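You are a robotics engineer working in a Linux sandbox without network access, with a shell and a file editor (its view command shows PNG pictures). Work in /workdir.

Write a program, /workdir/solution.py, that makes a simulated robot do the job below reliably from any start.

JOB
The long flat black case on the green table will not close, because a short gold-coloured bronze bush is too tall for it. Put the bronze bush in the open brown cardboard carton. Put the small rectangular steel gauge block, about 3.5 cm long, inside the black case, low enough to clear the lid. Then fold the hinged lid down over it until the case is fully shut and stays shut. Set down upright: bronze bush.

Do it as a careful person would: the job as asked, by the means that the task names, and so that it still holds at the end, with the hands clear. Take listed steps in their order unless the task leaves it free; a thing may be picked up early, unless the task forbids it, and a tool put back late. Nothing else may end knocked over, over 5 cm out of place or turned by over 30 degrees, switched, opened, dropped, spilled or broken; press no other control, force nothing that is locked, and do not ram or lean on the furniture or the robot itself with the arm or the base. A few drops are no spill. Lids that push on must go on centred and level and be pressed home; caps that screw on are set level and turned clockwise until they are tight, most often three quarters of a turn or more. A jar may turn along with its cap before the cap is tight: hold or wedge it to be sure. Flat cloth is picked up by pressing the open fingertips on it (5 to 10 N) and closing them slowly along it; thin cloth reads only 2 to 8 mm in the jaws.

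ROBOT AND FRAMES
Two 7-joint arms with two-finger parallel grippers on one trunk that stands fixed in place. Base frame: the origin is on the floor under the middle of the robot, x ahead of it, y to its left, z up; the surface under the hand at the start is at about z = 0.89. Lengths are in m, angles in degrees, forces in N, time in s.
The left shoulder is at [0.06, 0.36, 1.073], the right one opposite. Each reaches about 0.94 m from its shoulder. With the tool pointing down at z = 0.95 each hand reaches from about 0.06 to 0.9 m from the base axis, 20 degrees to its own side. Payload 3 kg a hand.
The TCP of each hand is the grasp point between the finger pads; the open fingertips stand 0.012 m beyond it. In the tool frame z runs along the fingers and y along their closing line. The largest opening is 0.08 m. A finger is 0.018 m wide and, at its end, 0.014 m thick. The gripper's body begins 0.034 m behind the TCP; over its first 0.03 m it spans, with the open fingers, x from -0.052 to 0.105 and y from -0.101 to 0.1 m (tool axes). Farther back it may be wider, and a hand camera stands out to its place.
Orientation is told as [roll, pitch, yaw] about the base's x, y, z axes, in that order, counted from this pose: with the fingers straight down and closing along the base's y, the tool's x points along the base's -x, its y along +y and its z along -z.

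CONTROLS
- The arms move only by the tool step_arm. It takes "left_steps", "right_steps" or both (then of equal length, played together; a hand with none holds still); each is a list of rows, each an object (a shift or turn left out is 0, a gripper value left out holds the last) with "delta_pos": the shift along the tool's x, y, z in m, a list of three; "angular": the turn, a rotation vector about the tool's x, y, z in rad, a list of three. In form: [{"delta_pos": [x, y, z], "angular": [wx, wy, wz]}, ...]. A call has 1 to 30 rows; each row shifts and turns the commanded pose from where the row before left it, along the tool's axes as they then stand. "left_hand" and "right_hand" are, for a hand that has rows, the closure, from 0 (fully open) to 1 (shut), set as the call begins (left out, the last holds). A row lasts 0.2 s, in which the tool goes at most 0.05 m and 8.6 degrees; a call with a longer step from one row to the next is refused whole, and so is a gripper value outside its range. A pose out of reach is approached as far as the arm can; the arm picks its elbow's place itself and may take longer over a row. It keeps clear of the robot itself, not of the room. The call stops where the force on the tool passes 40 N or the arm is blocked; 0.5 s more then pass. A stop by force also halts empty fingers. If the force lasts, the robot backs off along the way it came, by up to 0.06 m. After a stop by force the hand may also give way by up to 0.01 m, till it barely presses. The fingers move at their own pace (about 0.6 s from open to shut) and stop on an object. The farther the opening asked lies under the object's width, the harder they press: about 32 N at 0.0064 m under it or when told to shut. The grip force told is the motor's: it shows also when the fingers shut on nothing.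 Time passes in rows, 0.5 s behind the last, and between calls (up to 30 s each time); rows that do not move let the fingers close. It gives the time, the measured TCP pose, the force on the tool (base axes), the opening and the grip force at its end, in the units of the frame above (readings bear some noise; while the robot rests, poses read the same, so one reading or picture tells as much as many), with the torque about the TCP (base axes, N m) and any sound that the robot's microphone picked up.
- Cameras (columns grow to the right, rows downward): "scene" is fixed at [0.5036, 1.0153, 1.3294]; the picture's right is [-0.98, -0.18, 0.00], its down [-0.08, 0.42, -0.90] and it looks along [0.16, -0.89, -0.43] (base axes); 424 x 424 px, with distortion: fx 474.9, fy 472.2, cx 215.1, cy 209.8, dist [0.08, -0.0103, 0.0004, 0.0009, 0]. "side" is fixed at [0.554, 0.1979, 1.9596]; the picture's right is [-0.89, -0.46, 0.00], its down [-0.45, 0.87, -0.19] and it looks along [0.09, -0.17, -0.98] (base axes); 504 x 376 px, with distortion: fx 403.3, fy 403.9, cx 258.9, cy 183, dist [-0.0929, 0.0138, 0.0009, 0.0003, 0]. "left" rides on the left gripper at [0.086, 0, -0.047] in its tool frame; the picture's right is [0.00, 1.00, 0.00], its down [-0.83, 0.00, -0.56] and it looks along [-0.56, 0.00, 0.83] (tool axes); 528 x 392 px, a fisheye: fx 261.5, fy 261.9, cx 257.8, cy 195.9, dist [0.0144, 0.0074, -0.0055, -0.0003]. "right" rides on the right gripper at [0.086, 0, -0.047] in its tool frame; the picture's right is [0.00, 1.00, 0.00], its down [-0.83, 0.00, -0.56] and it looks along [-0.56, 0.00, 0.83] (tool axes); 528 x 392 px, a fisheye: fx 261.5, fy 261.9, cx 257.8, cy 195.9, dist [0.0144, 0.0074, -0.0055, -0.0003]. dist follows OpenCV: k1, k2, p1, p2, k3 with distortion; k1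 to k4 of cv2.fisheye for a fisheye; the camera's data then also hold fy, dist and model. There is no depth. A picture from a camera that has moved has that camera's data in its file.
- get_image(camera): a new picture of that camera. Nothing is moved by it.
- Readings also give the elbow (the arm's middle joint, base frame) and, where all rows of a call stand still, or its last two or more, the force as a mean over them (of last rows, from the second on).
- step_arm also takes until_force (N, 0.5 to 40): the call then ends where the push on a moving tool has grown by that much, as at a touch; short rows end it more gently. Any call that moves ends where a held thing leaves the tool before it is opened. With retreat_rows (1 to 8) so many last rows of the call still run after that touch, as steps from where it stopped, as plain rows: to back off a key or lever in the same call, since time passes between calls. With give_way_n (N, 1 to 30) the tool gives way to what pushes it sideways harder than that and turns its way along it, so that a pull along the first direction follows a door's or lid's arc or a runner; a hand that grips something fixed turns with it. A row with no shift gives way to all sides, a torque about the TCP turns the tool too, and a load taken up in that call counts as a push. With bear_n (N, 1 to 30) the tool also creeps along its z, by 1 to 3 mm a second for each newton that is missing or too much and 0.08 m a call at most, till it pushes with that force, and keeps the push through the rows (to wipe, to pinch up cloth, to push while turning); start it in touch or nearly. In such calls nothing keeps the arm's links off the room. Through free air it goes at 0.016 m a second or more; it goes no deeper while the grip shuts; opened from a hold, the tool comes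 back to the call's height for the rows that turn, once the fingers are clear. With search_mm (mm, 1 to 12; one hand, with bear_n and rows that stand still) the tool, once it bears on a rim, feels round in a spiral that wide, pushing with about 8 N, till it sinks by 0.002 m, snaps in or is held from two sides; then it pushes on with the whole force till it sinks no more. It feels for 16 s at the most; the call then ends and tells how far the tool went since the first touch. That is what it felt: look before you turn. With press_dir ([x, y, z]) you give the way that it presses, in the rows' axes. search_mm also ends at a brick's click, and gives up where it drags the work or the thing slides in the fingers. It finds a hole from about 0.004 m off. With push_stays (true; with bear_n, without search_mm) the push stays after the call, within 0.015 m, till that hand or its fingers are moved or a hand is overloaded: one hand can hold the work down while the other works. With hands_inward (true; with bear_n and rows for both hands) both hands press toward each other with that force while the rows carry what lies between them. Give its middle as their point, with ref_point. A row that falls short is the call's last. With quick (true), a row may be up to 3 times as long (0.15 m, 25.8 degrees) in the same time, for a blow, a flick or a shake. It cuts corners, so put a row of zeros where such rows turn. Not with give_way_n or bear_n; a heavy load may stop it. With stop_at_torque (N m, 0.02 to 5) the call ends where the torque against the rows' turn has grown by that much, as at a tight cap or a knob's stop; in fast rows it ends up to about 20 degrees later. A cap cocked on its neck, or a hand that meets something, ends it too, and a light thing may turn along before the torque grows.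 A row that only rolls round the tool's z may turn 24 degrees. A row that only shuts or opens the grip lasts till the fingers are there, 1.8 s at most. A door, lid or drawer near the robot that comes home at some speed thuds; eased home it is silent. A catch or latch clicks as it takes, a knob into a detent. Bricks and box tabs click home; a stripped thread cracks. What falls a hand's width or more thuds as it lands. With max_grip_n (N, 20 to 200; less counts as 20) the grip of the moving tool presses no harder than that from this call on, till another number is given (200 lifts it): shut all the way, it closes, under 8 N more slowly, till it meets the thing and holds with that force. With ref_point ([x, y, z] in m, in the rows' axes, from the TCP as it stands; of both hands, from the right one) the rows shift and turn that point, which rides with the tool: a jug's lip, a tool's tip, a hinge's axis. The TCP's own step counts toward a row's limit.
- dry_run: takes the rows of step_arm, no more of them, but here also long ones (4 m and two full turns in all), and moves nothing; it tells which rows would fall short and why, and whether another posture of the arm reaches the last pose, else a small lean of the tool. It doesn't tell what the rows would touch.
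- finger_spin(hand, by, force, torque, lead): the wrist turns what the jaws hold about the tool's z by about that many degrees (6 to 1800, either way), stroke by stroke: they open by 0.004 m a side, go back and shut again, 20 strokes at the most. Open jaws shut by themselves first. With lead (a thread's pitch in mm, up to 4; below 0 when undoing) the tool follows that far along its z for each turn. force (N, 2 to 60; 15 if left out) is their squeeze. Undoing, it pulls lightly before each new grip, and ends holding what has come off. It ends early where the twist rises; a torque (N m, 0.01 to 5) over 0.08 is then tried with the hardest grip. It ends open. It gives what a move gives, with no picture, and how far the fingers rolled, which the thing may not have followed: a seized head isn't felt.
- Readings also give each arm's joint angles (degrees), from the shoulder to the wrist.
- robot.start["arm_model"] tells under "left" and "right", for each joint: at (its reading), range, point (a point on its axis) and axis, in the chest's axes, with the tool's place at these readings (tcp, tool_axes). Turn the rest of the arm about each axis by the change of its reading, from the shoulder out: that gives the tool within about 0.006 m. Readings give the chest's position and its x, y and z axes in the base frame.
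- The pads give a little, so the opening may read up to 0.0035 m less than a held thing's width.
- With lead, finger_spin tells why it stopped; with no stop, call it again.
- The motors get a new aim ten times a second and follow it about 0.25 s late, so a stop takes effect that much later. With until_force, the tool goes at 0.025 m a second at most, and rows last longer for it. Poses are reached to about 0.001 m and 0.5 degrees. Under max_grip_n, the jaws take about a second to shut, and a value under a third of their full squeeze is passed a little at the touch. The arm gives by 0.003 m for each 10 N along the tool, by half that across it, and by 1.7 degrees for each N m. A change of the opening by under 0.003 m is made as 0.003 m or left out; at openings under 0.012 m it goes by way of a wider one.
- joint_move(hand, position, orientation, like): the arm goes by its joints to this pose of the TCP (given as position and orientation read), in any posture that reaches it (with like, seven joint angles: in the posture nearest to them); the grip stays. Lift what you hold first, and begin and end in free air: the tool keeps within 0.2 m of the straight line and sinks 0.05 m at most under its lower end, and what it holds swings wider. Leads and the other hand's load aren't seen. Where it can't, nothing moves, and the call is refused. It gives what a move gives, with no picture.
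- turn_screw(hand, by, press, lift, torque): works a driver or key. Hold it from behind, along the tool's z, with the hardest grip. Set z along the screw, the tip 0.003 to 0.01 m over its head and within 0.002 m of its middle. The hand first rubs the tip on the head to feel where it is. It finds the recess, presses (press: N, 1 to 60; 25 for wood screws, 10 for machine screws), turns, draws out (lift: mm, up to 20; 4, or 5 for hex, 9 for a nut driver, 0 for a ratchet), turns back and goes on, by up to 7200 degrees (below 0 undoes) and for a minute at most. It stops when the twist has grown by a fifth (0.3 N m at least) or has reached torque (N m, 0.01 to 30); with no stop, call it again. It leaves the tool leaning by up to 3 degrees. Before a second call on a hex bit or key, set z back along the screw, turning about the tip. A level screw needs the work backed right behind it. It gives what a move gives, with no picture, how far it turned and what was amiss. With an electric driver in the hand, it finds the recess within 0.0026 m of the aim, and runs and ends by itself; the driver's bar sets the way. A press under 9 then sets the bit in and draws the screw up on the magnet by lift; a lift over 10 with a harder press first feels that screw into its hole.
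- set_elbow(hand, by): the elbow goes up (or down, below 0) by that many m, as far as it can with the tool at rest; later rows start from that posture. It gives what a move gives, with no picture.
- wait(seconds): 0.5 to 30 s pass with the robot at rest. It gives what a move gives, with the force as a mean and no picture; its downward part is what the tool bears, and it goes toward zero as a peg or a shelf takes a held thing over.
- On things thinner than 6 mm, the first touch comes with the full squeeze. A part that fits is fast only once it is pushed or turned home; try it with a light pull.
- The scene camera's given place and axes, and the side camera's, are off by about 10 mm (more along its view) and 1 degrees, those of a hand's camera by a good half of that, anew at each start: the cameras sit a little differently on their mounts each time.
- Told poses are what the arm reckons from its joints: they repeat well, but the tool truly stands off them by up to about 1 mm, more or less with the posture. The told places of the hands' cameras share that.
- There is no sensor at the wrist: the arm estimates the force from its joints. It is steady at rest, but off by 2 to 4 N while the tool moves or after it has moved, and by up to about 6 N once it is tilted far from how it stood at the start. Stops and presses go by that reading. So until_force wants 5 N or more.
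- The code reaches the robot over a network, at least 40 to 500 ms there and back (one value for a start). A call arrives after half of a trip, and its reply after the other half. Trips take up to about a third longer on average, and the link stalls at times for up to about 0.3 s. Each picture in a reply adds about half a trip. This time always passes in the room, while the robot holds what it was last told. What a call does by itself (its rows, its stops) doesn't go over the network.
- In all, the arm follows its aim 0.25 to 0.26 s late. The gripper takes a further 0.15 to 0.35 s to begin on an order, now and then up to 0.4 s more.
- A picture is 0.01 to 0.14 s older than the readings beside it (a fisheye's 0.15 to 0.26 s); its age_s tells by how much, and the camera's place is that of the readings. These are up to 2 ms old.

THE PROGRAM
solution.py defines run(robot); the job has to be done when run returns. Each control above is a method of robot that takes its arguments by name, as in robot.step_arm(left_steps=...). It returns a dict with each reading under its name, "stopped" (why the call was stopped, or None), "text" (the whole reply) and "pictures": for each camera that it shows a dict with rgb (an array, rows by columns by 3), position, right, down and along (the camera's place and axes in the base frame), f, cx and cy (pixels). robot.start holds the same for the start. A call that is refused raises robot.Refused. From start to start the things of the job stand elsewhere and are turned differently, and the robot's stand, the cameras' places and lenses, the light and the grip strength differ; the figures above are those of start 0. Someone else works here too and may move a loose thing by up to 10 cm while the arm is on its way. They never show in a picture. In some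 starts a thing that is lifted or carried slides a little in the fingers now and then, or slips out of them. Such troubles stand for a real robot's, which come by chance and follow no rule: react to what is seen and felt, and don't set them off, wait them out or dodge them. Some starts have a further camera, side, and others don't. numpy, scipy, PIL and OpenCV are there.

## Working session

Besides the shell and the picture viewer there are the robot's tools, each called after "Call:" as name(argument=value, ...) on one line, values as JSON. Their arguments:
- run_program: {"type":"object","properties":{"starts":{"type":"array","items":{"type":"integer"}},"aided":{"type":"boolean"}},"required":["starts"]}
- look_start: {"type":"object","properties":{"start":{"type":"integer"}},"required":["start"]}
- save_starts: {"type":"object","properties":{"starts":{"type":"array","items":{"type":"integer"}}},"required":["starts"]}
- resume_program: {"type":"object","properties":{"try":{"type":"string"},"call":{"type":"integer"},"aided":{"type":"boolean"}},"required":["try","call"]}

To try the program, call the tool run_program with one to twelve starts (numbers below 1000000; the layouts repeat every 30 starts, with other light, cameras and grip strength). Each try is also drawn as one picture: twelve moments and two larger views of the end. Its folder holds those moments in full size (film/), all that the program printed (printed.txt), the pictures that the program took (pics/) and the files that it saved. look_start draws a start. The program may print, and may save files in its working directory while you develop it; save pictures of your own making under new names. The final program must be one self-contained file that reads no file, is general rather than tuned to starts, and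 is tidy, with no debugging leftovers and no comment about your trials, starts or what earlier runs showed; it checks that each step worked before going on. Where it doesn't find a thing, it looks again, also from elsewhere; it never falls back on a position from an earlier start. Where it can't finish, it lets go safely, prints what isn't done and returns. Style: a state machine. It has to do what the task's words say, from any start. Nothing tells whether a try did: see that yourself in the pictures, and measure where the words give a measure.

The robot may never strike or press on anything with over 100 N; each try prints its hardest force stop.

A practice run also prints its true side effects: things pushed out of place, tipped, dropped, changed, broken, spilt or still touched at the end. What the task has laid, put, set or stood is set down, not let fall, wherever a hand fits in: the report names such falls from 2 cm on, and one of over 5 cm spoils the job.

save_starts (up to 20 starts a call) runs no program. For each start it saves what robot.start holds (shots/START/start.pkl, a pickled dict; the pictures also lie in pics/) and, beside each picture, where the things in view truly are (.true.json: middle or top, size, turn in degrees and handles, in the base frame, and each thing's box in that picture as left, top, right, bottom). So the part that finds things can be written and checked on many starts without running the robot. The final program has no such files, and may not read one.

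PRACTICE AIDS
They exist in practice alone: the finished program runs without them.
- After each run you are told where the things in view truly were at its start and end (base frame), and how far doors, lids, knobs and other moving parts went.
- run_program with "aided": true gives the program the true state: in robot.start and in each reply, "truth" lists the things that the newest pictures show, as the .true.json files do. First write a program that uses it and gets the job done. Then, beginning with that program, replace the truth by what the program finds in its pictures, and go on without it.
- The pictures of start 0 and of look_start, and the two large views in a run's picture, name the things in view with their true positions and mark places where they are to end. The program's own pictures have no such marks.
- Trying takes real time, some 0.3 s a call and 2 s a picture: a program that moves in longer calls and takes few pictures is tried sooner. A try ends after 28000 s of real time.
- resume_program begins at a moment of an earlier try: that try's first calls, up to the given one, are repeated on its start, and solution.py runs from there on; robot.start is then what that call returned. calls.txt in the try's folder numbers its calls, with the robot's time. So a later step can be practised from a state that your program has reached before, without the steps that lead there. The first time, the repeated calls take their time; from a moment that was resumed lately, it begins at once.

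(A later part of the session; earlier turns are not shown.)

```bash
cd /workdir && cat src/p3_things.py src/p4_scene.py
```

```text
# ---------------------------------------------------------------- the things

@dataclass(frozen=True)
class Thing:
    x: float
    y: float
    yaw: float

    @property
    def frame(self):
        """On the table under the thing's middle, with x along its length."""
        return Pose(np.array([self.x, self.y, TABLE_Z]), level_axes(self.yaw))

    def changed(self, field, change):
        return replace(self, **{field: getattr(self, field) + change})

    def gap_to(self, other):
        return float(np.hypot(self.x - other.x, self.y - other.y))


@dataclass(frozen=True)
class Container(Thing):
    def body(self):
        length, width, height = self.size
        return Box.spanning(self.frame, (-length / 2, -width / 2, 0), (length / 2, width / 2, height))

    def solids(self):
        return [self.body().corners()]

    def walls(self):
        x, y, height = self.size[0] / 2, self.size[1] / 2, self.size[2]
        return [Box.spanning(self.frame, (*low, 0), (*high, height)) for low, high in (
            ((-x, -y), (x, self.wall - y)), ((-x, y - self.wall), (x, y)),
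            ((-x, -y), (self.wall - x, y)), ((x - self.wall, -y), (x, y)))]

    def depth_inside(self, points):
        """How far points lie inside the walls, seen from above."""
        local = np.abs(self.frame.to_local(points))[..., :2]
        return np.min(np.array(self.size[:2]) / 2 - self.wall - local, axis=-1)

    def holds(self, thing):
        return bool(self.depth_inside(thing.frame.p) > 0)


@dataclass(frozen=True)
class Carton(Container):
    size, wall, floor = CARTON_SIZE, CARTON_WALL, TABLE_Z + CARTON_FLOOR
    material, fit_steps = staticmethod(View.brown), dict(x=0.008, y=0.008, yaw=3.0)


@dataclass(frozen=True)
class Case(Container):
    """Its frame's y points from the hinge to the front; `lid` is the lid's angle, 0 when shut."""
    lid: float = LID_OPEN
    size, wall, floor = CASE_SIZE, CASE_WALL, TABLE_Z + CASE_FLOOR
    material, fit_steps = staticmethod(View.black), dict(x=0.008, y=0.008, yaw=3.0, lid=6.0)

    @property
    def lid_frame(self):
        """At the middle of the hinge, with y toward the lid's free edge and z out of its top."""
        tilt = Rotation.from_euler("x", self.lid, degrees=True).as_matrix()
        return Pose(self.frame.to_base((0, -self.size[1] / 2, self.size[2])), self.frame.axes @ tilt)

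    def slab(self):
        length, width, _ = self.size
        return Box.spanning(self.lid_frame, (-length / 2, 0, 0), (length / 2, width, LID_THICKNESS))

    def tab(self):
        length, width, _ = self.size
        return Box.spanning(self.lid_frame, (length / 2, 0.3 * width, 0.002), (length / 2 + 0.016, 0.7 * width, 0.01))

    def solids(self):
        return [self.body().corners(), self.slab().corners()]


@dataclass(frozen=True)
class Tray(Thing):
    """The big tool tray. Its frame is under the middle of its overhanging front, with y into it."""

    def boxes(self):
        """Its top and its foot; the foot is taken longer, for the papers that stick out of the tray."""
        x, depth, height = TRAY_SIZE[0] / 2, *TRAY_SIZE[1:]
        return [Box.spanning(self.frame, (-x - 0.005, 0, TRAY_UNDERSIDE), (x + 0.005, depth, height)),
                Box.spanning(self.frame, (-x - 0.035, TRAY_OVERHANG, 0), (x + 0.035, depth, height))]


@dataclass(frozen=True)
class Block(Thing):
    """The gauge block, lying on one of its long faces."""
    floor: float = TABLE_Z
    height: float = BLOCK_SIDES[1]
    name, material, upright = "gauge block", staticmethod(View.grey), True
    bulk, gaps = 0.01, 0.002    # radii: of a disc that is too wide for it, and of gaps in its colour

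    @property
    def width(self):
        return sum(BLOCK_SIDES) - self.height

    def solids(self):
        x, y, z = BLOCK_LENGTH / 2, self.width / 2, self.floor - TABLE_Z
        return [Box.spanning(self.frame, (-x, -y, z), (x, y, z + self.height)).corners()]

    def face(self):
        """The part that has the thing's own colour: the sides only mirror the table."""
        return [self.solids()[0][1::2]]

    def postures(self):
        return [replace(self, yaw=yaw, height=height) for height in BLOCK_SIDES[::-1] for yaw in range(0, 180, 20)]


@dataclass(frozen=True)
class Bush(Thing):
    """The bronze bush. When it lies on its side, `yaw` is the azimuth of its axis.

    `top` is 1 if its top end is where the axis points, -1 if it is the other end, and 0 if that is not known.
    """
    floor: float = TABLE_Z
    standing: bool = True
    top: int = 0
    name, material = "bronze bush", staticmethod(View.gold)
    bulk, gaps = 0.017, 0.009

    @property
    def height(self):
        return BUSH_HEIGHT if self.standing else BUSH_DIAMETER

    @property
    def axis(self):
        return UP if self.standing else heading(self.yaw)

    @property
    def upright(self):
        return self.standing and self.top > 0

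    def solids(self):
        ring = [BUSH_DIAMETER / 2 * heading(angle) + end * BUSH_HEIGHT / 2 * UP
                for end in (-1, 1) for angle in range(0, 360, 20)]
        local = np.array(ring) if self.standing else np.array(ring)[:, ::-1]
        return [self.frame.to_base(local + (self.floor - TABLE_Z + self.height / 2) * UP)]

    def face(self):
        return self.solids()

    def postures(self):
        return [replace(self, standing=True)] + [replace(self, yaw=yaw, standing=False) for yaw in range(0, 180, 30)]


# ---------------------------------------------------------------- finding them

def climb(thing, score, steps, rounds):
    """Changes the fields named in `steps` for as long as the score grows, in ever finer steps."""
    best = score(thing)
    for scale in 0.5 ** np.arange(rounds):
        for _ in range(12):
            before = best
            for field, step in steps.items():
                for change in (step * scale, -step * scale):
                    trial = thing.changed(field, change)
                    value = score(trial)
                    if value > best:
                        thing, best = trial, value
                        break
            if best == before:
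                break
    return thing, best


def workspace(step):
    return Grid.around((0.5, 0.0), 0.9, step)


def rectangles(views, material, size, count=3):
    """The likeliest places (x, y, yaw) of a box of this size and material."""
    grid = workspace(0.006)
    least = np.full(grid.shape, 2.0, np.float32)
    for view in views:
        seen, share = view.rectify(grid, material(view), z=TABLE_Z + size[2] / 2)
        least = np.where(seen, np.minimum(least, share), least)
    votes = np.where(least > 1, 0, 2 * least - 1).astype(np.float32)
    around = Grid.around((0, 0), 0.27, grid.step).points(0)
    best, best_yaw = np.full(grid.shape, -1.0), np.zeros(grid.shape)
    for yaw in range(0, 180, 6):
        beyond = np.max(np.abs(around @ level_axes(yaw))[..., :2] - np.array(size[:2]) / 2, axis=-1)
        inner, outer = beyond < 0, (beyond > 0.006) & (beyond < 0.036)
        score = cv2.filter2D(votes, -1, (inner / inner.sum() - outer / outer.sum()).astype(np.float32))
        best_yaw[score > best] = yaw
        best = np.maximum(best, score)
    return [(*grid.place(cell)[:2], best_yaw[cell[1], cell[0]]) for cell in peaks(best, count, 15, 0.5)]


def peaks(image, count, spacing, least):
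    """The (column, row) of an image's highest peaks."""
    image, found = image.astype(np.float32), []
    while len(found) < count:
        _, height, _, cell = cv2.minMaxLoc(image)
        if height < least:
            break
        found.append(cell)
        cv2.circle(image, cell, spacing, -1.0, -1)
    return found


def fit_container(guess, views, in_front=()):
    """Fits a container's outline to the pictures.

    Returns it with a score: how much more of the material lies inside the outline than around it.
    """
    corners = np.vstack(guess.solids())
    z = corners[:, 2].max()
    maps = []
    for view in views:
        if view.pose().p[2] > z + 0.04:
            outline = view.cast(corners, z)[:, :2]
            radius = np.ptp(outline, axis=0).max() / 2 + 0.05
            grid = Grid.around((outline.min(axis=0) + outline.max(axis=0)) / 2, radius, radius / 130)
            seen, share = view.rectify(grid, guess.material(view), z=z)
            weight = seen * (1 - view.covered_by(grid, in_front, z))
            maps.append((view, grid, weight, weight * (2 * share - 1)))

    def agreement(thing):
        solids = thing.solids()
        return sum(float(np.vdot(view.covered_by(grid, solids, z), votes)) for view, grid, _, votes in maps)

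    thing, _ = climb(guess, agreement, guess.fit_steps, 5)
    sums = np.zeros((2, 2))
    for view, grid, weight, votes in maps:
        inner = view.covered_by(grid, thing.solids(), z) > 0.5
        for row, region in zip(sums, (inner, grow(inner, 8) & ~grow(inner, 2))):
            row += votes[region].sum(), weight[region].sum()
    means = sums[:, 0] / (sums[:, 1] + 300)
    return thing, float(means[0] - means[1]) / 2


def best_of(fits, least):
    thing, score = max(fits, key=lambda fit: fit[1], default=(None, 0.0))
    return thing if score > least else None


def find_case(views, earlier=None):
    """An earlier sighting tells the hinge's side, which the outline of a shut case does not.

    The outline tells the lid's angle only roughly, so the expected angle is kept if it agrees with that.
    """
    guesses = [Case(x, y, yaw + turn) for x, y, yaw in rectangles(views, View.black, CASE_SIZE, 2) for turn in (0, 180)]
    if earlier:
        guesses = [replace(guess, lid=lid) for guess in [earlier, *guesses] for lid in (LID_OPEN, 70.0, 5.0)
                   if abs(wrap(guess.yaw - earlier.yaw)) < 90]
    case, expected = best_of([fit_container(guess, views) for guess in guesses], 0.4), earlier.lid if earlier else LID_OPEN
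    return replace(case, lid=expected) if case and abs(case.lid - expected) < 11 else case


def find_carton(views, in_front=()):
    guesses = [Carton(*place) for place in rectangles(views, View.brown, CARTON_SIZE, 2)]
    return best_of([fit_container(guess, views, in_front) for guess in guesses], 0.6)


def sharpness(eye, points):
    """How well a camera shows level things at these points, from 0 to 1."""
    sight = eye - points
    return np.clip(0.25 * sight[..., 2] / np.sum(sight ** 2, axis=-1), 0, 1) ** 2


def standing_out(view, grid, z, part):
    """Which cells the view shows, and how much each belongs to a small patch of the part's material."""
    seen, share, *channels = view.rectify(grid, part.material(view), view.greenness / 0.7, view.light / 0.7,
                                          view.yellowness / 0.5, z=z)
    brush = disc(part.bulk / grid.step)
    contrast = np.zeros(grid.shape, np.float32)
    for channel in channels:
        ground = [cv2.morphologyEx(cv2.morphologyEx(channel, first, brush), second, brush)
                  for first, second in itertools.permutations((cv2.MORPH_OPEN, cv2.MORPH_CLOSE))]
        contrast += (channel - sum(ground) / 2) ** 2
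    narrow = share - cv2.morphologyEx(share, cv2.MORPH_OPEN, brush)
    share = seen * np.maximum(narrow, share * ramp(np.sqrt(contrast), 0.3, 0.8))
    return seen, cv2.morphologyEx(share, cv2.MORPH_CLOSE, disc(part.gaps / grid.step))


def fit_part(guess, views, in_front, any_posture=True):
    """Fits a small part to the pictures. Returns it with a score from 0 to 1, or -1 if they don't show its place."""
    z = guess.floor + guess.height
    grid = Grid.around(guess.frame.p, 0.065, 0.001)
    maps = []
    for view in views:
        open_sight = view.rectify(grid, z=z)[0] * (1 - view.covered_by(grid, in_front, z))
        inner = view.covered_by(grid, guess.face(), z)
        if np.vdot(inner, open_sight) > 0.7 * inner.sum():
            share = standing_out(view, grid, z, guess)[1] * open_sight
            maps.append((view, float(sharpness(view.pose().p, guess.frame.p)), open_sight, share))
    total = sum(weight for _, weight, _, _ in maps)
    if total < 0.05:
        return guess, -1.0

    def overlap(part):
        """The overlap of the part's face and the cells that stand out, over their union nearby."""
        face, solids, value = part.face(), part.solids(), 0.0
        for view, weight, open_sight, share in maps:
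            inner = view.covered_by(grid, face, z) * open_sight
            whole = view.covered_by(grid, solids, z)
            around = np.minimum(4 * cv2.blur(whole, (17, 17)), 1) * (1 - whole)
            value += weight * np.vdot(inner, share) / (inner.sum() + np.vdot(around, share) + 1)
        return float(value / total)

    def spill(part, direction):
        """How much the patch goes on beyond the part in a direction, as it does on a longer thing."""
        shift = 0.011 * heading(part.yaw + direction)
        beyond, value = replace(part, x=part.x + shift[0], y=part.y + shift[1]), 0.0
        for view, weight, open_sight, share in maps:
            strip = view.covered_by(grid, beyond.face(), z) * ~grow(view.covered_by(grid, part.solids(), z) > 0, 2)
            value += weight * np.vdot(strip, share) / (np.vdot(strip, open_sight) + 10)
        return float(value / total)

    starts = sorted(guess.postures(), key=overlap)[-3:] if any_posture else [guess]
    part, score = max((climb(start, overlap, dict(x=0.003, y=0.003, yaw=10.0), 4) for start in starts),
                      key=lambda fit: fit[1])
    return part, score * (1 - max(spill(part, direction) for direction in range(0, 360, 45)) ** 2)


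def spot_parts(part, views, grid, allowed, in_front, count):
    """Places among the allowed cells where such a part may lie, the likeliest first."""
    z = part.floor + part.height
    votes, weights = np.zeros(grid.shape, np.float32), np.full(grid.shape, 0.05, np.float32)
    for view in views:
        seen, share = standing_out(view, grid, z, part)
        weight = seen * (1 - view.covered_by(grid, in_front, z)) * sharpness(view.pose().p, grid.points(z))
        votes += weight * share
        weights += weight
    mean = votes / weights
    blobs = cv2.GaussianBlur(mean, (0, 0), 0.005 / grid.step) - cv2.GaussianBlur(mean, (0, 0), 0.016 / grid.step)
    places = [grid.place(cell) for cell in peaks(blobs * allowed, count, int(0.025 / grid.step), 0.05)]
    return [replace(part, x=x, y=y) for x, y, _ in places]


# ---------------------------------------------------------------- the scene

def mean_over(views, grid, material, in_front=(), z=TABLE_Z):
    """A material's share of each cell, as the mean over the views that show it, and their weight."""
    votes, weights = np.zeros(grid.shape, np.float32), np.zeros(grid.shape, np.float32)
    for view in views:
        seen, share = view.rectify(grid, material(view), z=z)
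        seen &= ~grow(view.covered_by(grid, in_front, z) > 0, 1)
        weight = seen * sharpness(view.pose().p, grid.points(z))
        votes += weight * share
        weights += weight
    return votes / (weights + 1e-6), weights


def patches(mask):
    """For each cell of a mask, how many cells its connected patch has."""
    _, labels, sizes, _ = cv2.connectedComponentsWithStats(mask.astype(np.uint8))
    return mask * sizes[labels, cv2.CC_STAT_AREA]


def find_tray(views, in_front):
    """Finds the tray by its front rim: a long straight edge, dark before it and not green behind it."""
    def shade(view):
        return ramp(view.light, -0.3, -1.3)

    grid = workspace(0.004)
    maps = [mean_over(views, grid, material, in_front, TABLE_Z + TRAY_SIZE[2])[0] for material in (shade, View.green)]
    strips = ((0, -0.012, 0.0, 1.0), (0, 0.0, 0.012, -1.0), (1, -0.16, -0.08, 0.3), (1, 0.0, 0.08, -0.6))
    along = np.linspace(-TRAY_SIZE[0] / 2, TRAY_SIZE[0] / 2, 100)
    samples = [np.array([(x, y, 0) for y in np.linspace(near, far, 7)[1::2] for x in along]) for _, near, far, _ in strips]

    def agreement(tray):
        cells = (grid.cell(tray.frame.to_base(points)).astype(np.float32)[None] for points in samples)
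        return sum(weight * float(cv2.remap(maps[index], cell, None, cv2.INTER_LINEAR).mean())
                   for (index, _, _, weight), cell in zip(strips, cells))

    stencil, guesses = Grid.around((0, 0), 0.36, grid.step), []
    for yaw in range(-170, -9, 2):
        kernels = np.zeros((2, *stencil.shape), np.float32)
        for (index, _, _, weight), points in zip(strips, samples):
            columns, rows = np.round(stencil.cell(points @ level_axes(yaw).T)).astype(int).T
            np.add.at(kernels[index], (rows, columns), weight / len(points))
        _, score, _, cell = cv2.minMaxLoc(sum(cv2.filter2D(image, -1, kernel, borderType=cv2.BORDER_CONSTANT)
                                              for image, kernel in zip(maps, kernels)))
        guesses.append((Tray(*grid.place(cell)[:2], yaw), score))
    guess = best_of(guesses, -np.inf)
    return best_of([climb(guess, agreement, dict(x=0.008, y=0.008, yaw=1.0), 4)], 0.5)


@dataclass(frozen=True, eq=False)
class Table:
    """A map of the table. All but `top` and `coverage` hold each cell's distance from something."""
    grid: Grid
    top: np.ndarray
    coverage: np.ndarray    # how well the pictures have shown each cell
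    room: np.ndarray        # from anything but bare table
    small_things: np.ndarray
    bottles: np.ndarray

    @staticmethod
    def seen_in(views, containers, in_front):
        def flat(view):
            return np.maximum(ramp(view.greenness, 0.45, 0.75), view.paper())

        grid = workspace(0.004)
        green, coverage = mean_over(views, grid, View.green, in_front)
        sizes = patches(without_specks(green > 0.6, 2))
        widest = grid.place(np.argwhere((sizes == sizes.max()) & (sizes > 0))[:, ::-1])
        top = grid.fill([np.vstack([widest, *containers])]) > 0.5
        known = top & (coverage > 0)

        small_things = known & without_specks(mean_over(views, grid, flat, in_front)[0] < 0.35, 2)
        label, weight = mean_over(views, grid, View.blue, z=TABLE_Z + BOTTLE_LABEL_HEIGHT)
        bottles = grow(without_specks((label > 0.6) & (weight > 0.02), 2), 3)
        taken = without_specks(green < 0.5, 3) | ~known
        return Table(grid, top, coverage, *map(grid.distance_to, (taken, small_things, bottles)))

    def with_part(self, part):
        distances = self.grid.distance_to(self.grid.fill(part.solids()) > 0)
        return replace(self, room=np.minimum(self.room, distances), small_things=np.minimum(self.small_things, distances))

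    def gaps(self, distances, height, points):
        """How far points are from the things of one of the maps, which are so high."""
        aside, above = self.grid.read(distances, points, 1.0), points[..., 2] - TABLE_Z - height
        return np.where(aside > 0, np.hypot(aside, np.maximum(above, 0)), above)


@dataclass(frozen=True, eq=False)
class Floor:
    """A map of the carton's floor."""
    grid: Grid
    room: np.ndarray            # each cell's distance from the walls and from what lies in the carton
    long_things: np.ndarray     # the cells at things that are far longer than a part

    @staticmethod
    def seen_in(views, carton, in_front):
        grid, z = Grid.around(carton.frame.p, 0.21, 0.003), carton.floor + 0.008
        inside = carton.depth_inside(grid.points()) > 0

        def foreign(view):
            seen, greenness, yellowness = view.rectify(grid, view.greenness, view.yellowness, z=z)
            floor = seen & inside & (view.covered_by(grid, in_front, z) == 0)
            if not floor.any():
                return 1 - view.brown()
            return np.maximum(ramp(np.abs(view.greenness - np.median(greenness[floor])), 0.4, 0.7),
                              ramp(np.abs(view.yellowness - np.median(yellowness[floor])), 0.2, 0.4))

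        share, weight = mean_over(views, grid, foreign, in_front, z)
        taken = without_specks((share > 0.4) & inside, 1)
        long_things = patches(grow(taken, 4)) * grid.step ** 2 > 0.0035
        return Floor(grid, grid.distance_to(taken | (weight == 0) | ~inside), long_things)


@dataclass(frozen=True, eq=False)
class Scene:
    case: Case
    carton: Carton
    furniture: tuple = ()       # of boxes
    table: Table = None
    floor: Floor = None

    @staticmethod
    def seen_in(views, case, carton):
        containers = case.solids() + carton.solids()
        tray = find_tray(views, containers)
        scene = Scene(case, carton, tuple(tray.boxes()) if tray else ())
        scene = replace(scene, table=Table.seen_in(views, containers, scene.in_front(None)),
                        floor=Floor.seen_in(views, carton, scene.in_front(carton)))
        block = best_of(scene.search(Block, views), 0.5)
        return replace(scene, table=scene.table.with_part(block)) if block else scene

    @cached_property
    def boxes(self):
        return [*self.case.walls(), self.case.slab(), self.case.tab(), *self.carton.walls(), *self.furniture]

    def with_lid(self, angle):
        return replace(self, case=replace(self.case, lid=angle))

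    def container_of(self, part):
        return next((box for box in (self.case, self.carton) if box.holds(part)), None)

    def in_front(self, container):
        """What may hide a part that lies in this container, or on the table if it is None."""
        boxes = [self.case.slab(), self.case.tab(), *(self.furniture if container is None else ())]
        for box in (self.case, self.carton):
            boxes += box.walls() if box is container else [box.body()]
        return [box.corners() for box in boxes]

    def on_open_table(self, points, margin):
        """Which points of the table's plane lie on the table, so far from all that stands on it."""
        boxes = [self.case.body(), self.carton.body(), *self.furniture]
        free = np.min([box.distance(points) for box in boxes], axis=0) > margin
        return free & self.table.grid.read(grow(self.table.top, 3), points, False)

    def gaps(self, points, working):
        """How far points of a hand are from the things. Its `working` ones may go down among small things."""
        table = self.table
        tall = np.min([box.distance(points) for box in self.boxes] + [table.gaps(table.bottles, BOTTLE_HEIGHT, points)],
                      axis=0)
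        ground = TABLE_Z + SMALL_THING_HEIGHT * (self.carton.depth_inside(points) > 0)
        low = np.minimum(points[..., 2] - ground, table.gaps(table.small_things, SMALL_THING_HEIGHT, points))
        return np.where(working, tall, np.minimum(tall, low))

    def in_sight(self, eyes, point):
        """From which of the eyes nothing hides a point."""
        lines = point + np.linspace(0.02, 0.18, 30)[:, None, None] * unit(eyes - point)
        return self.gaps(lines, True).min(axis=0) > 0.008

    def contradicted_by(self, view):
        """Whether a picture shows bare table where the case or the carton should be."""
        for box in (self.case, self.carton):
            grid = Grid.around(box.frame.p, 0.33, 0.003)
            seen, green = view.rectify(grid, without_specks(view.green() > 0.8, 4))
            bare = seen & (green > 0.5) & (sharpness(view.pose().p, grid.points()) > 0.03)
            for field, step in box.fit_steps.items():
                for change in (-step, step):
                    bare &= view.covered_by(grid, box.changed(field, change).solids()) > 0.99
            if without_specks(bare, 1).sum() * grid.step ** 2 > 0.001:
                return True
        return False

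    def search(self, kind, views, near=None):
        """Fits of a kind of part with their scores, the best first; `near` narrows the search."""
        fits = []
        for container in (self.case, self.carton, None):
            if near is not None:
                grid = Grid.around(near, 0.15, 0.002)
            else:
                grid = Grid.around(container.frame.p, 0.21, 0.002) if container else workspace(0.003)
            points, floor = grid.points(), self.floor
            if container:
                allowed = (container.depth_inside(points) > 0.002) & ~floor.grid.read(floor.long_things, points, False)
            else:
                allowed = self.on_open_table(points, 0.002)
            allowed &= nearest_shoulder(points) < REACH + 0.02
            if allowed.any():
                sample, in_front = kind(0, 0, 0, container.floor if container else TABLE_Z), self.in_front(container)
                guesses = spot_parts(sample, views, grid, allowed, in_front, 4 if near is None else 2)
                fits += [fit_part(guess, views, in_front) for guess in guesses]
        return sorted(fits, key=lambda fit: -fit[1])

    def blind_spots(self, count):
        """The places within reach that the pictures of the table have shown least well."""
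        table, points = self.table, self.table.grid.points()
        open_table = table.top & self.on_open_table(points, 0.01) & (nearest_shoulder(points) < REACH)
        need = cv2.GaussianBlur(open_table * ramp(table.coverage, 1.5, 0.0), (0, 0), 8) * open_table
        return [table.grid.place(cell) for cell in peaks(need, count, int(0.15 / table.grid.step), 0.02)]
```

```bash
cd /workdir && cat src/p5_arm.py src/p6_plan.py
```

```text
# ---------------------------------------------------------------- the arms

class Setback(Exception):
    """Something did not go as planned; the job backs off, looks again and tries anew."""


def balls(low, high, radius):
    """Balls that fill a box, as rows of x, y, z and radius."""
    spans = [np.linspace(a + radius, b - radius, 1 + int(np.ceil(((b - a) / radius - 2.01) / 1.5)))
             for a, b in zip(low, high)]
    return np.array([(*centre, radius) for centre in itertools.product(*spans)])


# The hand in its tool frame: one shut finger, and the body with the camera and the flange.
FINGER = np.vstack([balls((-0.009, 0, -0.012), (0.009, 0.014, 0.012), 0.005),
                    balls((-0.011, 0, -0.038), (0.011, 0.028, -0.012), 0.008)])
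BODY = np.vstack([balls((-0.021, -0.102, -0.058), (0.021, 0.102, -0.034), 0.012),
                  balls((-0.032, -0.102, -0.15), (0.032, 0.102, -0.05), 0.032),
                  balls((-0.054, -0.017, -0.084), (-0.03, 0.017, -0.041), 0.012),
                  balls((0.073, -0.016, -0.084), (0.112, 0.016, -0.043), 0.011),
                  balls((0.02, -0.015, -0.11), (0.09, 0.015, -0.08), 0.015),
                  balls((-0.046, -0.046, -0.3), (0.046, 0.046, -0.12), 0.046)])
# The wrist and the forearm: balls so far up the forearm and so far to the side on which the wrist bulges.
FOREARM = ((0.0, 0.0), (0.0, 0.075), (0.08, 0.0), (0.08, 0.06), (0.16, 0.02), (0.24, 0.0))
FOREARM_RADIUS = 0.055


def stacked(poses):
    return np.array([pose.p for pose in poses]), np.array([pose.axes for pose in poses])


def shortfall(value, least, ample, slack=0.0):
    """A cost: 0 for an ample value and 1 for the least that will do; steep in the slack below, then infinite."""
    cost = ramp(value, ample, least) ** 2 + 8 * ramp(value, least, least - slack - 1e-9)
    return np.where(value < least - slack, np.inf, cost)


class Arm:
    def __init__(self, robot, side):
        self.robot, self.side = robot, side
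        self.sign = 1 if side == "left" else -1
        self.shoulder = SHOULDERS[side]
        self.camera = Camera()
        self.load = None        # the corners of the held part, in the tool frame
        self.heard = ""
        self.read(robot.start)
        self.outward = azimuth(self.pose.p - self.shoulder)

    # What the arm can reach

    def wrist(self, p, z):
        """The wrist's middle, and the direction in which it stands off the tool's axis."""
        on_axis = p - WRIST_BACK * z
        inward = self.shoulder - on_axis
        inward = unit(inward - np.sum(inward * z, axis=-1, keepdims=True) * z)
        return on_axis + WRIST_OFFSET * inward, inward

    def spare_reach(self, p, axes):
        return ARM_LENGTH - np.linalg.norm(self.wrist(p, axes[..., 2])[0] - self.shoulder, axis=-1)

    def twist(self, p, axes):
        """About the angle of the last joint."""
        inward = np.einsum("...i,...ij", self.wrist(p, axes[..., 2])[1], axes)
        angle = self.sign * np.degrees(np.arctan2(inward[..., 1], inward[..., 0]))
        middle = np.mean(TWIST_RANGE)
        return middle + wrap(angle - middle)

    def twisted(self, p, z, twist):
        """The pose with this place, direction of the fingers and twist."""
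        x = Rotation.from_rotvec(-self.sign * np.radians(twist) * z).apply(self.wrist(p, z)[1])
        return Pose(p, np.column_stack([x, np.cross(z, x), z]))

    def clearance(self, scene, p, axes, opening, load=None):
        """For each pose, the least gap between the things and the hand, its load or the forearm."""
        load = np.zeros((0, 3)) if load is None else load
        working = np.vstack([FINGER, FINGER * (1, -1, 1, 1), np.column_stack([load, np.zeros(len(load))])])
        local = np.vstack([working, BODY])
        travel = np.zeros(len(local))
        travel[:2 * len(FINGER)] = np.repeat((0.5, -0.5), len(FINGER))
        spread = np.multiply.outer(np.broadcast_to(opening, len(p)), travel)
        hand = p[:, None] + local[:, :3] @ axes.swapaxes(1, 2) + spread[..., None] * axes[:, None, :, 1]
        wrist, inward = self.wrist(p, axes[..., 2])
        bulge, forearm = self.sign * np.cross(axes[..., 2], inward), unit(unit(self.shoulder - wrist) + 0.14 * UP)
        links = [wrist + along * forearm + aside * bulge for along, aside in FOREARM]
        points = np.concatenate([hand, np.stack(links, axis=1)], axis=1)
        radii = np.concatenate([local[:, 3], np.full(len(links), FOREARM_RADIUS)])
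        return np.min(scene.gaps(points, np.arange(len(radii)) < len(working)) - radii, axis=1)

    def strain(self, scene, poses, opening, load=None, rise=None, gap=(0.002, 0.016)):
        """The cost of each pose for being tight or at the arm's limits; infinite where it won't do.

        With a `rise`, the way in to each pose counts as well.
        """
        p, axes = stacked(poses)
        opening = np.broadcast_to(opening, len(p))
        twist = self.twist(p, axes)
        stages = [p] + [p + np.multiply.outer(rise, UP) - back * axes[..., 2] for back in WAY_IN if rise is not None]
        cost = (shortfall(np.minimum(twist - TWIST_RANGE[0], TWIST_RANGE[1] - twist), 0, 30)
                + 2 * shortfall(self.spare_reach(np.array(stages), axes).min(axis=0), 0.0, 0.03, slack=0.003))
        tightness = np.where(np.isfinite(cost), 0.0, np.inf)
        for staged in stages:
            left = np.flatnonzero(np.isfinite(tightness))
            if len(left):
                gaps = self.clearance(scene, staged[left], axes[left], opening[left], load)
                tightness[left] = np.maximum(tightness[left], shortfall(gaps, *gap, slack=0.005))
        return cost + 3 * tightness

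    # Ways through free air

    def raised(self, pose, height):
        """A pose lifted to a height, and drawn toward the shoulder as far as the reach asks."""
        if height <= pose.p[2]:
            return pose
        pose = pose.shifted((height - pose.p[2]) * UP)
        lack = 0.01 - self.spare_reach(pose.p, pose.axes)
        return pose.shifted(1.1 * max(lack, 0) * heading(azimuth(self.shoulder - pose.p)))

    def between(self, first, second):
        """The poses on a straight way that keeps the last joint within its range."""
        twists = [self.twist(pose.p, pose.axes) for pose in (first, second)]
        z0, z1 = first.axes[:, 2], second.axes[:, 2]
        turn = np.hypot(twists[1] - twists[0], np.degrees(np.arccos(min(z0 @ z1, 1.0))))
        count = 1 + int(max(np.linalg.norm(second.p - first.p) / 0.024, turn / 7))
        return [self.twisted(first.p + share * (second.p - first.p), unit(z0 + share * (z1 - z0)),
                             twists[0] + share * (twists[1] - twists[0])) for share in np.linspace(0, 1, count + 1)]

    def route(self, scene, goal, opening):
        """The lowest way to a goal, up, across and down, that keeps well clear of the things."""
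        def gaps(leg):
            return self.clearance(scene, *stacked(leg), opening, self.load)

        best, widest = None, -np.inf
        for height in np.arange(TABLE_Z + 0.07, TABLE_Z + 0.4, 0.02):
            stops = [self.pose, self.raised(self.pose, height), self.raised(goal, height), goal]
            up, across, down = (self.between(*pair) for pair in zip(stops, stops[1:]))
            if scene is None:
                return up + across + down
            rising, sinking = gaps(up), gaps(down)
            margin = min(gaps(across).min() - 0.025, rising.min() - 0.6 * min(rising[0], 0.025),
                         sinking.min() - 0.6 * min(sinking[-1], 0.025), self.spare_reach(*stacked(across)).min())
            if margin > widest:
                best, widest = up + up[-1:] + across + down[:1] + down, margin
            if margin >= 0:
                break
        if widest < -0.015:
            raise Setback("there is no clear way for the hand")
        return best

    # Moving and looking

    def read(self, reply):
        turn = Rotation.from_euler("xyz", reply[f"{self.side}_orientation"], degrees=True).as_matrix()
        self.pose = Pose(np.array(reply[f"{self.side}_position"]), turn @ tool_axes(90))
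        self.opening = reply[f"{self.side}_gripper_width"]
        self.force = np.array(reply[f"{self.side}_ft_force"])
        self.heard += str(reply.get("heard") or "")
        if self.load is not None and self.opening < EMPTY_JAWS:
            self.load = None
            raise Setback("the part has slipped out of the fingers")

    def rows(self, path, pace):
        """Rows for step_arm from the present pose along a path; a repeated pose makes a pause."""
        poses = [self.pose]
        for target in path:
            last = poses[-1]
            turn = np.degrees(np.linalg.norm(last.turn_to(target)))
            count = 1 + int(max(np.linalg.norm(target.p - last.p) / pace, turn / 8.4))
            poses += [last.toward(target, (index + 1) / count) for index in range(count)]
        return [dict(delta_pos=first.to_local(second.p).tolist(), angular=first.turn_to(second).tolist())
                for first, second in zip(poses, poses[1:])]

    def follow(self, path, pace, opening=None, **options):
        """Follows a path at `pace` m a row. Returns whether it got through without a stop."""
        if opening is not None:
            options[f"{self.side}_hand"] = float(np.clip(1 - opening / FULL_OPENING, 0, 1))
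        rows = self.rows(path, pace)
        for index in range(0, len(rows), 30):
            reply = self.robot.step_arm(**{f"{self.side}_steps": rows[index:index + 30]}, **options)
            self.read(reply)
            if reply["stopped"]:
                return False
        return True

    def move(self, path, pace, opening=None, **options):
        """Follows a path, and makes sure that the hand has arrived."""
        if not self.follow(path + path[-1:], pace, opening, **options):
            raise Setback("the hand was stopped on its way")
        if np.linalg.norm(self.pose.p - path[-1].p) > 0.005 or np.linalg.norm(self.pose.turn_to(path[-1])) > 0.07:
            raise Setback("the hand fell short")

    def travel(self, scene, goal, opening=None):
        """Goes to a goal through free air; empty fingers are set to `opening` on the way."""
        opening = None if self.load is not None else opening
        self.move(self.route(scene, goal, max(opening or 0, self.opening)), 0.03, opening)

    def set_jaws(self, opening):
        self.follow([self.pose] * 2, 1.0, opening)

    def view(self, picture):
        return View(self.camera, picture, self.pose, self.opening, self.load)

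    def look(self):
        return self.view(self.robot.get_image(camera=self.side)["pictures"][self.side])


# ---------------------------------------------------------------- planning

def way_in(pose, rise=RISE):
    """The poses that lead to a grasp or a resting place, the outermost first."""
    return [pose.shifted(rise * UP).backed(back) for back in WAY_IN] + [pose]


def tip_drop(lean):
    """How far the fingers' lowest corner is under the TCP."""
    return TIP_LENGTH * np.cos(np.radians(lean)) + TIP_HALF_WIDTH * abs(np.sin(np.radians(lean)))


@dataclass(frozen=True, eq=False)
class Grasp:
    held: Thing             # the part as it lies once the jaws are shut
    pose: Pose
    opening: float
    widths: tuple           # between which the shut jaws must read
    lean: float             # of the hand when it sets the part down
    cost: float
    rights: bool = True     # whether the part then stands the right way up

    @cached_property
    def corners(self):
        """The held part's corners in the tool frame."""
        return self.pose.to_local(self.held.solids()[0])

    @property
    def rise(self):
        """A hand that lies low comes in along its fingers, as it may have to reach under something."""
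        return RISE if self.pose.axes[2, 2] < -np.cos(np.radians(42)) else 0.0

    def resting_pose(self, spot, closing):
        """The hand's pose when the part rests on a spot."""
        axes = tool_axes(closing, self.lean)
        corners = self.corners @ axes.T
        return Pose(spot - (*corners[:, :2].mean(axis=0), corners[:, 2].min()), axes)


def block_grasps(block):
    """Across the block's width, where jaws that are askew turn it as they shut, or from end to end."""
    holds = []      # the closing line, the shift of the TCP, the part as it is held, the width that it has, a cost
    for skew, shift in itertools.product(range(-48, 49, 8), (0, -0.008, 0.008)):
        holds.append((90 + skew, shift * heading(0), skew, block.width, (skew / 24) ** 2 + 25 * abs(shift)))
    for skew, shift in itertools.product(range(-35, 36, 7), (0, -0.004, 0.004)):
        if not shift or abs(skew) < 25:
            holds.append((skew, shift * heading(90 + skew), 0, BLOCK_LENGTH, 0.5 + (skew / 20) ** 2 + 150 * abs(shift)))
    corners = block.frame.to_local(block.solids()[0])
    for (closing, shift, turn, width, cost), flip, lean, play in itertools.product(
            holds, (0, 180), (25, 18, 9, 0, -10, -20, -28, -35, -40, -44, -47, -50), (0.011, 0.006)):
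        span = 2 * np.abs((corners - shift) @ heading(closing)).max()
        middle = block.frame.to_base(shift + (block.floor - TABLE_Z + TIP_GAP + tip_drop(lean)) * UP)
        yield Grasp(replace(block, yaw=block.yaw + turn), Pose(middle, tool_axes(block.yaw + closing + flip, lean)),
                    span + 2 * play, (width - 0.005, span + 0.004), lean, cost + (lean / 45) ** 2 + 100 * (0.011 - play))


def bush_grasps(bush):
    """Across the bush. A hand that then leans the other way stands a lying bush up, or lays a standing one down.

    So a bush that is upside down takes two such moves.
    """
    widths, plays = (BUSH_DIAMETER - 0.004, BUSH_HEIGHT + 0.003), (0.012, 0.006)
    delay = 0 if bush.upright else 5
    if bush.standing:
        lines = [(closing, 0) for closing in range(0, 360, 10)]
        for (closing, _), lean, depth, play in itertools.product(
                lines, (22, 14, 7, 0, -10, -22, -35), (0.019, 0.015, 0.011), plays):
            middle = np.array([bush.x, bush.y, bush.floor + BUSH_HEIGHT - depth + tip_drop(lean)])
            cost = (lean / 30) ** 2 + 70 * (0.019 - depth) + 100 * (plays[0] - play) + delay
            yield Grasp(bush, Pose(middle, tool_axes(closing, lean)), BUSH_DIAMETER + 2 * play, widths, lean, cost,
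                        bush.upright)
        leans = () if bush.upright else QUARTER_TURNS
    else:
        lines = [(bush.yaw + side + skew, skew) for side in (90, 270) for skew in (-12, 0, 12)]
        leans = QUARTER_TURNS + ((0, 0), (-20, -20), (15, 15))
    for (closing, skew), (lean, later), play in itertools.product(lines, leans, plays):
        axes, held = tool_axes(closing, lean), replace(bush, yaw=bush.yaw + skew)
        top_rise = bush.top * (tool_axes(closing, later) @ axes.T @ held.axis)[2]
        if not bush.standing and top_rise < -0.5:
            continue
        middle = bush.frame.p + (bush.floor - TABLE_Z + bush.height / 2) * UP + 0.003 * (lean < -30) * axes[:, 0]
        middle += axes[:, 2] * (bush.floor + TIP_GAP + tip_drop(lean) - middle[2]) / axes[2, 2]
        cost = (skew / 15) ** 2 + 100 * (plays[0] - play) + ((75 - abs(lean - later)) / 12 if lean != later else delay)
        yield Grasp(held, Pose(middle, axes), BUSH_DIAMETER + 2 * play, widths, later, cost, top_rise > 0.5)


def case_spots(case):
    """Pairs of a resting place and its cost."""
    return [(case.frame.to_base((along, across, CASE_FLOOR)), 3 * abs(along) + 20 * abs(across))
            for along in (0, -0.04, 0.04, -0.08, 0.08) for across in (0, 0.01, 0.02, -0.01)]


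def carton_spots(scene):
    spots = scene.carton.frame.to_base(list(itertools.product(
        np.arange(-0.125, 0.13, 0.025), (-0.035, -0.018, 0, 0.018, 0.035), [CARTON_FLOOR])))
    costs = 4 * shortfall(scene.floor.grid.read(scene.floor.room, spots), 0.03, 0.07)
    return [(spots[index], costs[index]) for index in np.argsort(costs)[:30] if np.isfinite(costs[index])]


def table_spots(scene, part):
    """Bare places on which a part can be put down for a better grasp."""
    spots = scene.table.grid.points()[::10, ::10].reshape(-1, 3)
    spots = spots[scene.table.grid.read(scene.table.room, spots) > 0.04]
    way = np.linalg.norm(spots - part.frame.p, axis=-1)
    costs = (shortfall(np.min([box.distance(spots) for box in scene.boxes], axis=0), 0.045, 0.13) + way
             + shortfall(REACH - nearest_shoulder(spots), 0.12, 0.25))
    return [(spots[index], costs[index]) for index in np.argsort(costs)[:30] if np.isfinite(costs[index])]


class Planner:
    """Chooses poses for the arms, and keeps away from those that have failed."""

    def __init__(self, arms):
        self.arms = arms
        self.failed = []

    def costs(self, arm, scene, poses, opening, load=None, **limits):
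        costs = arm.strain(scene, poses, opening, load, **limits)
        p, axes = stacked(poses)
        for pose in (pose for side, pose in self.failed if side == arm.side):
            alike = np.sum(axes * pose.axes, axis=(1, 2)) > 1 + 2 * np.cos(np.radians(12))
            costs += 4 * (alike & (np.linalg.norm(p - pose.p, axis=-1) < 0.03))
        return costs

    def placings(self, scene, arm, grasp, spots):
        """Pairs of a cost and a pose in which a grasped part rests on one of the spots, the best first."""
        options = [(cost, grasp.resting_pose(spot, closing))
                   for spot, cost in spots for closing in scene.case.yaw + np.arange(0, 360, 12)]
        if not options:
            return []
        costs, poses = zip(*options)
        costs = costs + self.costs(arm, scene, poses, grasp.opening, grasp.corners, rise=RISE)
        return [(costs[index], poses[index]) for index in np.argsort(costs) if np.isfinite(costs[index])]

    def transfer(self, scene, part, spots, finished):
        """The cost, arm and grasp of the best way to bring a part to one of the spots.

        With `finished`, it has to come to rest there the right way up.
        """
        grasps = list(block_grasps(part) if isinstance(part, Block) else bush_grasps(part))
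        grasps = [grasp for grasp in grasps if grasp.rights or not finished]
        best, placing_costs = (np.inf, None, None), {}
        if not grasps:
            return best
        poses, openings, rises = zip(*((grasp.pose, grasp.opening, grasp.rise) for grasp in grasps))
        options = [(grasp.cost + cost, arm, grasp) for arm in self.arms
                   for grasp, cost in zip(grasps, self.costs(arm, scene, poses, openings, rise=rises))]
        floor = min((cost for _, cost in spots), default=np.inf)
        for cost, arm, grasp in sorted(options, key=lambda option: option[0]):
            if cost + floor + 0.1 >= best[0]:
                break
            alike = (arm.side, grasp.lean, round(grasp.pose.p[2], 3), round(grasp.pose.axes[2, 0], 2))
            if alike not in placing_costs:
                placing_costs[alike] = next(iter(self.placings(scene, arm, grasp, spots)), (np.inf,))[0]
            if cost + placing_costs[alike] < best[0]:
                best = (cost + placing_costs[alike], arm, grasp)
        return best

    def lookout(self, scene, arms, point, distances, eyes_before):
        """The arm and pose for a good picture of a point, from another side than the earlier ones."""
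        poses, eyes, costs = [], [], []
        for closing, lean, slant, distance in itertools.product(
                range(0, 360, 20), (0, -15, -30, 15, 30), (5, 20, 35), distances):
            axes = tool_axes(closing, lean)
            sight = axes @ (-np.sin(np.radians(slant)), 0, np.cos(np.radians(slant)))
            eyes.append(point - distance * sight)
            poses.append(Pose(eyes[-1] - axes @ CAMERA_PLACE, axes))
            costs.append(4 * (1 + sight[2]) + 6 * distance + (lean / 60) ** 2 + (slant < 10) * 0.2)
        eyes = np.array(eyes)
        costs = np.where(scene.in_sight(eyes, point), costs, np.inf)
        for eye in eyes_before:
            costs += 2 * ramp(np.linalg.norm(unit(eyes - point) - unit(eye - point), axis=-1), 0.5, 0.1)
        options = []
        for rank, arm in enumerate(arms):
            turn = np.abs(arm.twist(*stacked(poses)) - arm.twist(arm.pose.p, arm.pose.axes))
            total = costs + self.costs(arm, scene, poses, FULL_OPENING, gap=(0.03, 0.05)) + turn / 250 + 0.7 * rank
            options.append((total.min(), arm, poses[np.argmin(total)]))
        cost, arm, pose = min(options, key=lambda option: option[0])
        return (arm, pose) if np.isfinite(cost) else (None, None)

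    def lid_stroke(self, scene, goal):
        """The arm and path with which shut fingertips swing the lid to an angle; it begins above the lid."""
        case = scene.case
        behind = 1 if goal < case.lid else -1
        start = case.lid + 20 * behind
        angles = np.linspace(start, goal, 2 + int(abs(goal - start) / 7))
        options = []
        for arm, along, turn in itertools.product(self.arms, (0, -0.05, 0.05, -0.1, 0.1), (0, 180)):
            contact = (along, LID_CONTACT, LID_THICKNESS * (behind > 0))
            offset = TIP_LENGTH * UP - behind * TIP_HALF_WIDTH * case.frame.axes[:, 1]
            path = [Pose(replace(case, lid=angle).lid_frame.to_base(contact) + offset, tool_axes(case.yaw + turn))
                    for angle in angles]
            path.insert(0, arm.raised(path[0], TABLE_Z + 0.16))
            costs = self.costs(arm, scene.with_lid(0), path, 0.0)
            options.append((costs.max() + 8 * abs(along), arm, path))
        cost, arm, path = min(options, key=lambda option: option[0])
        if not np.isfinite(cost):
            raise Setback("no hand can reach the lid")
        return arm, path
```

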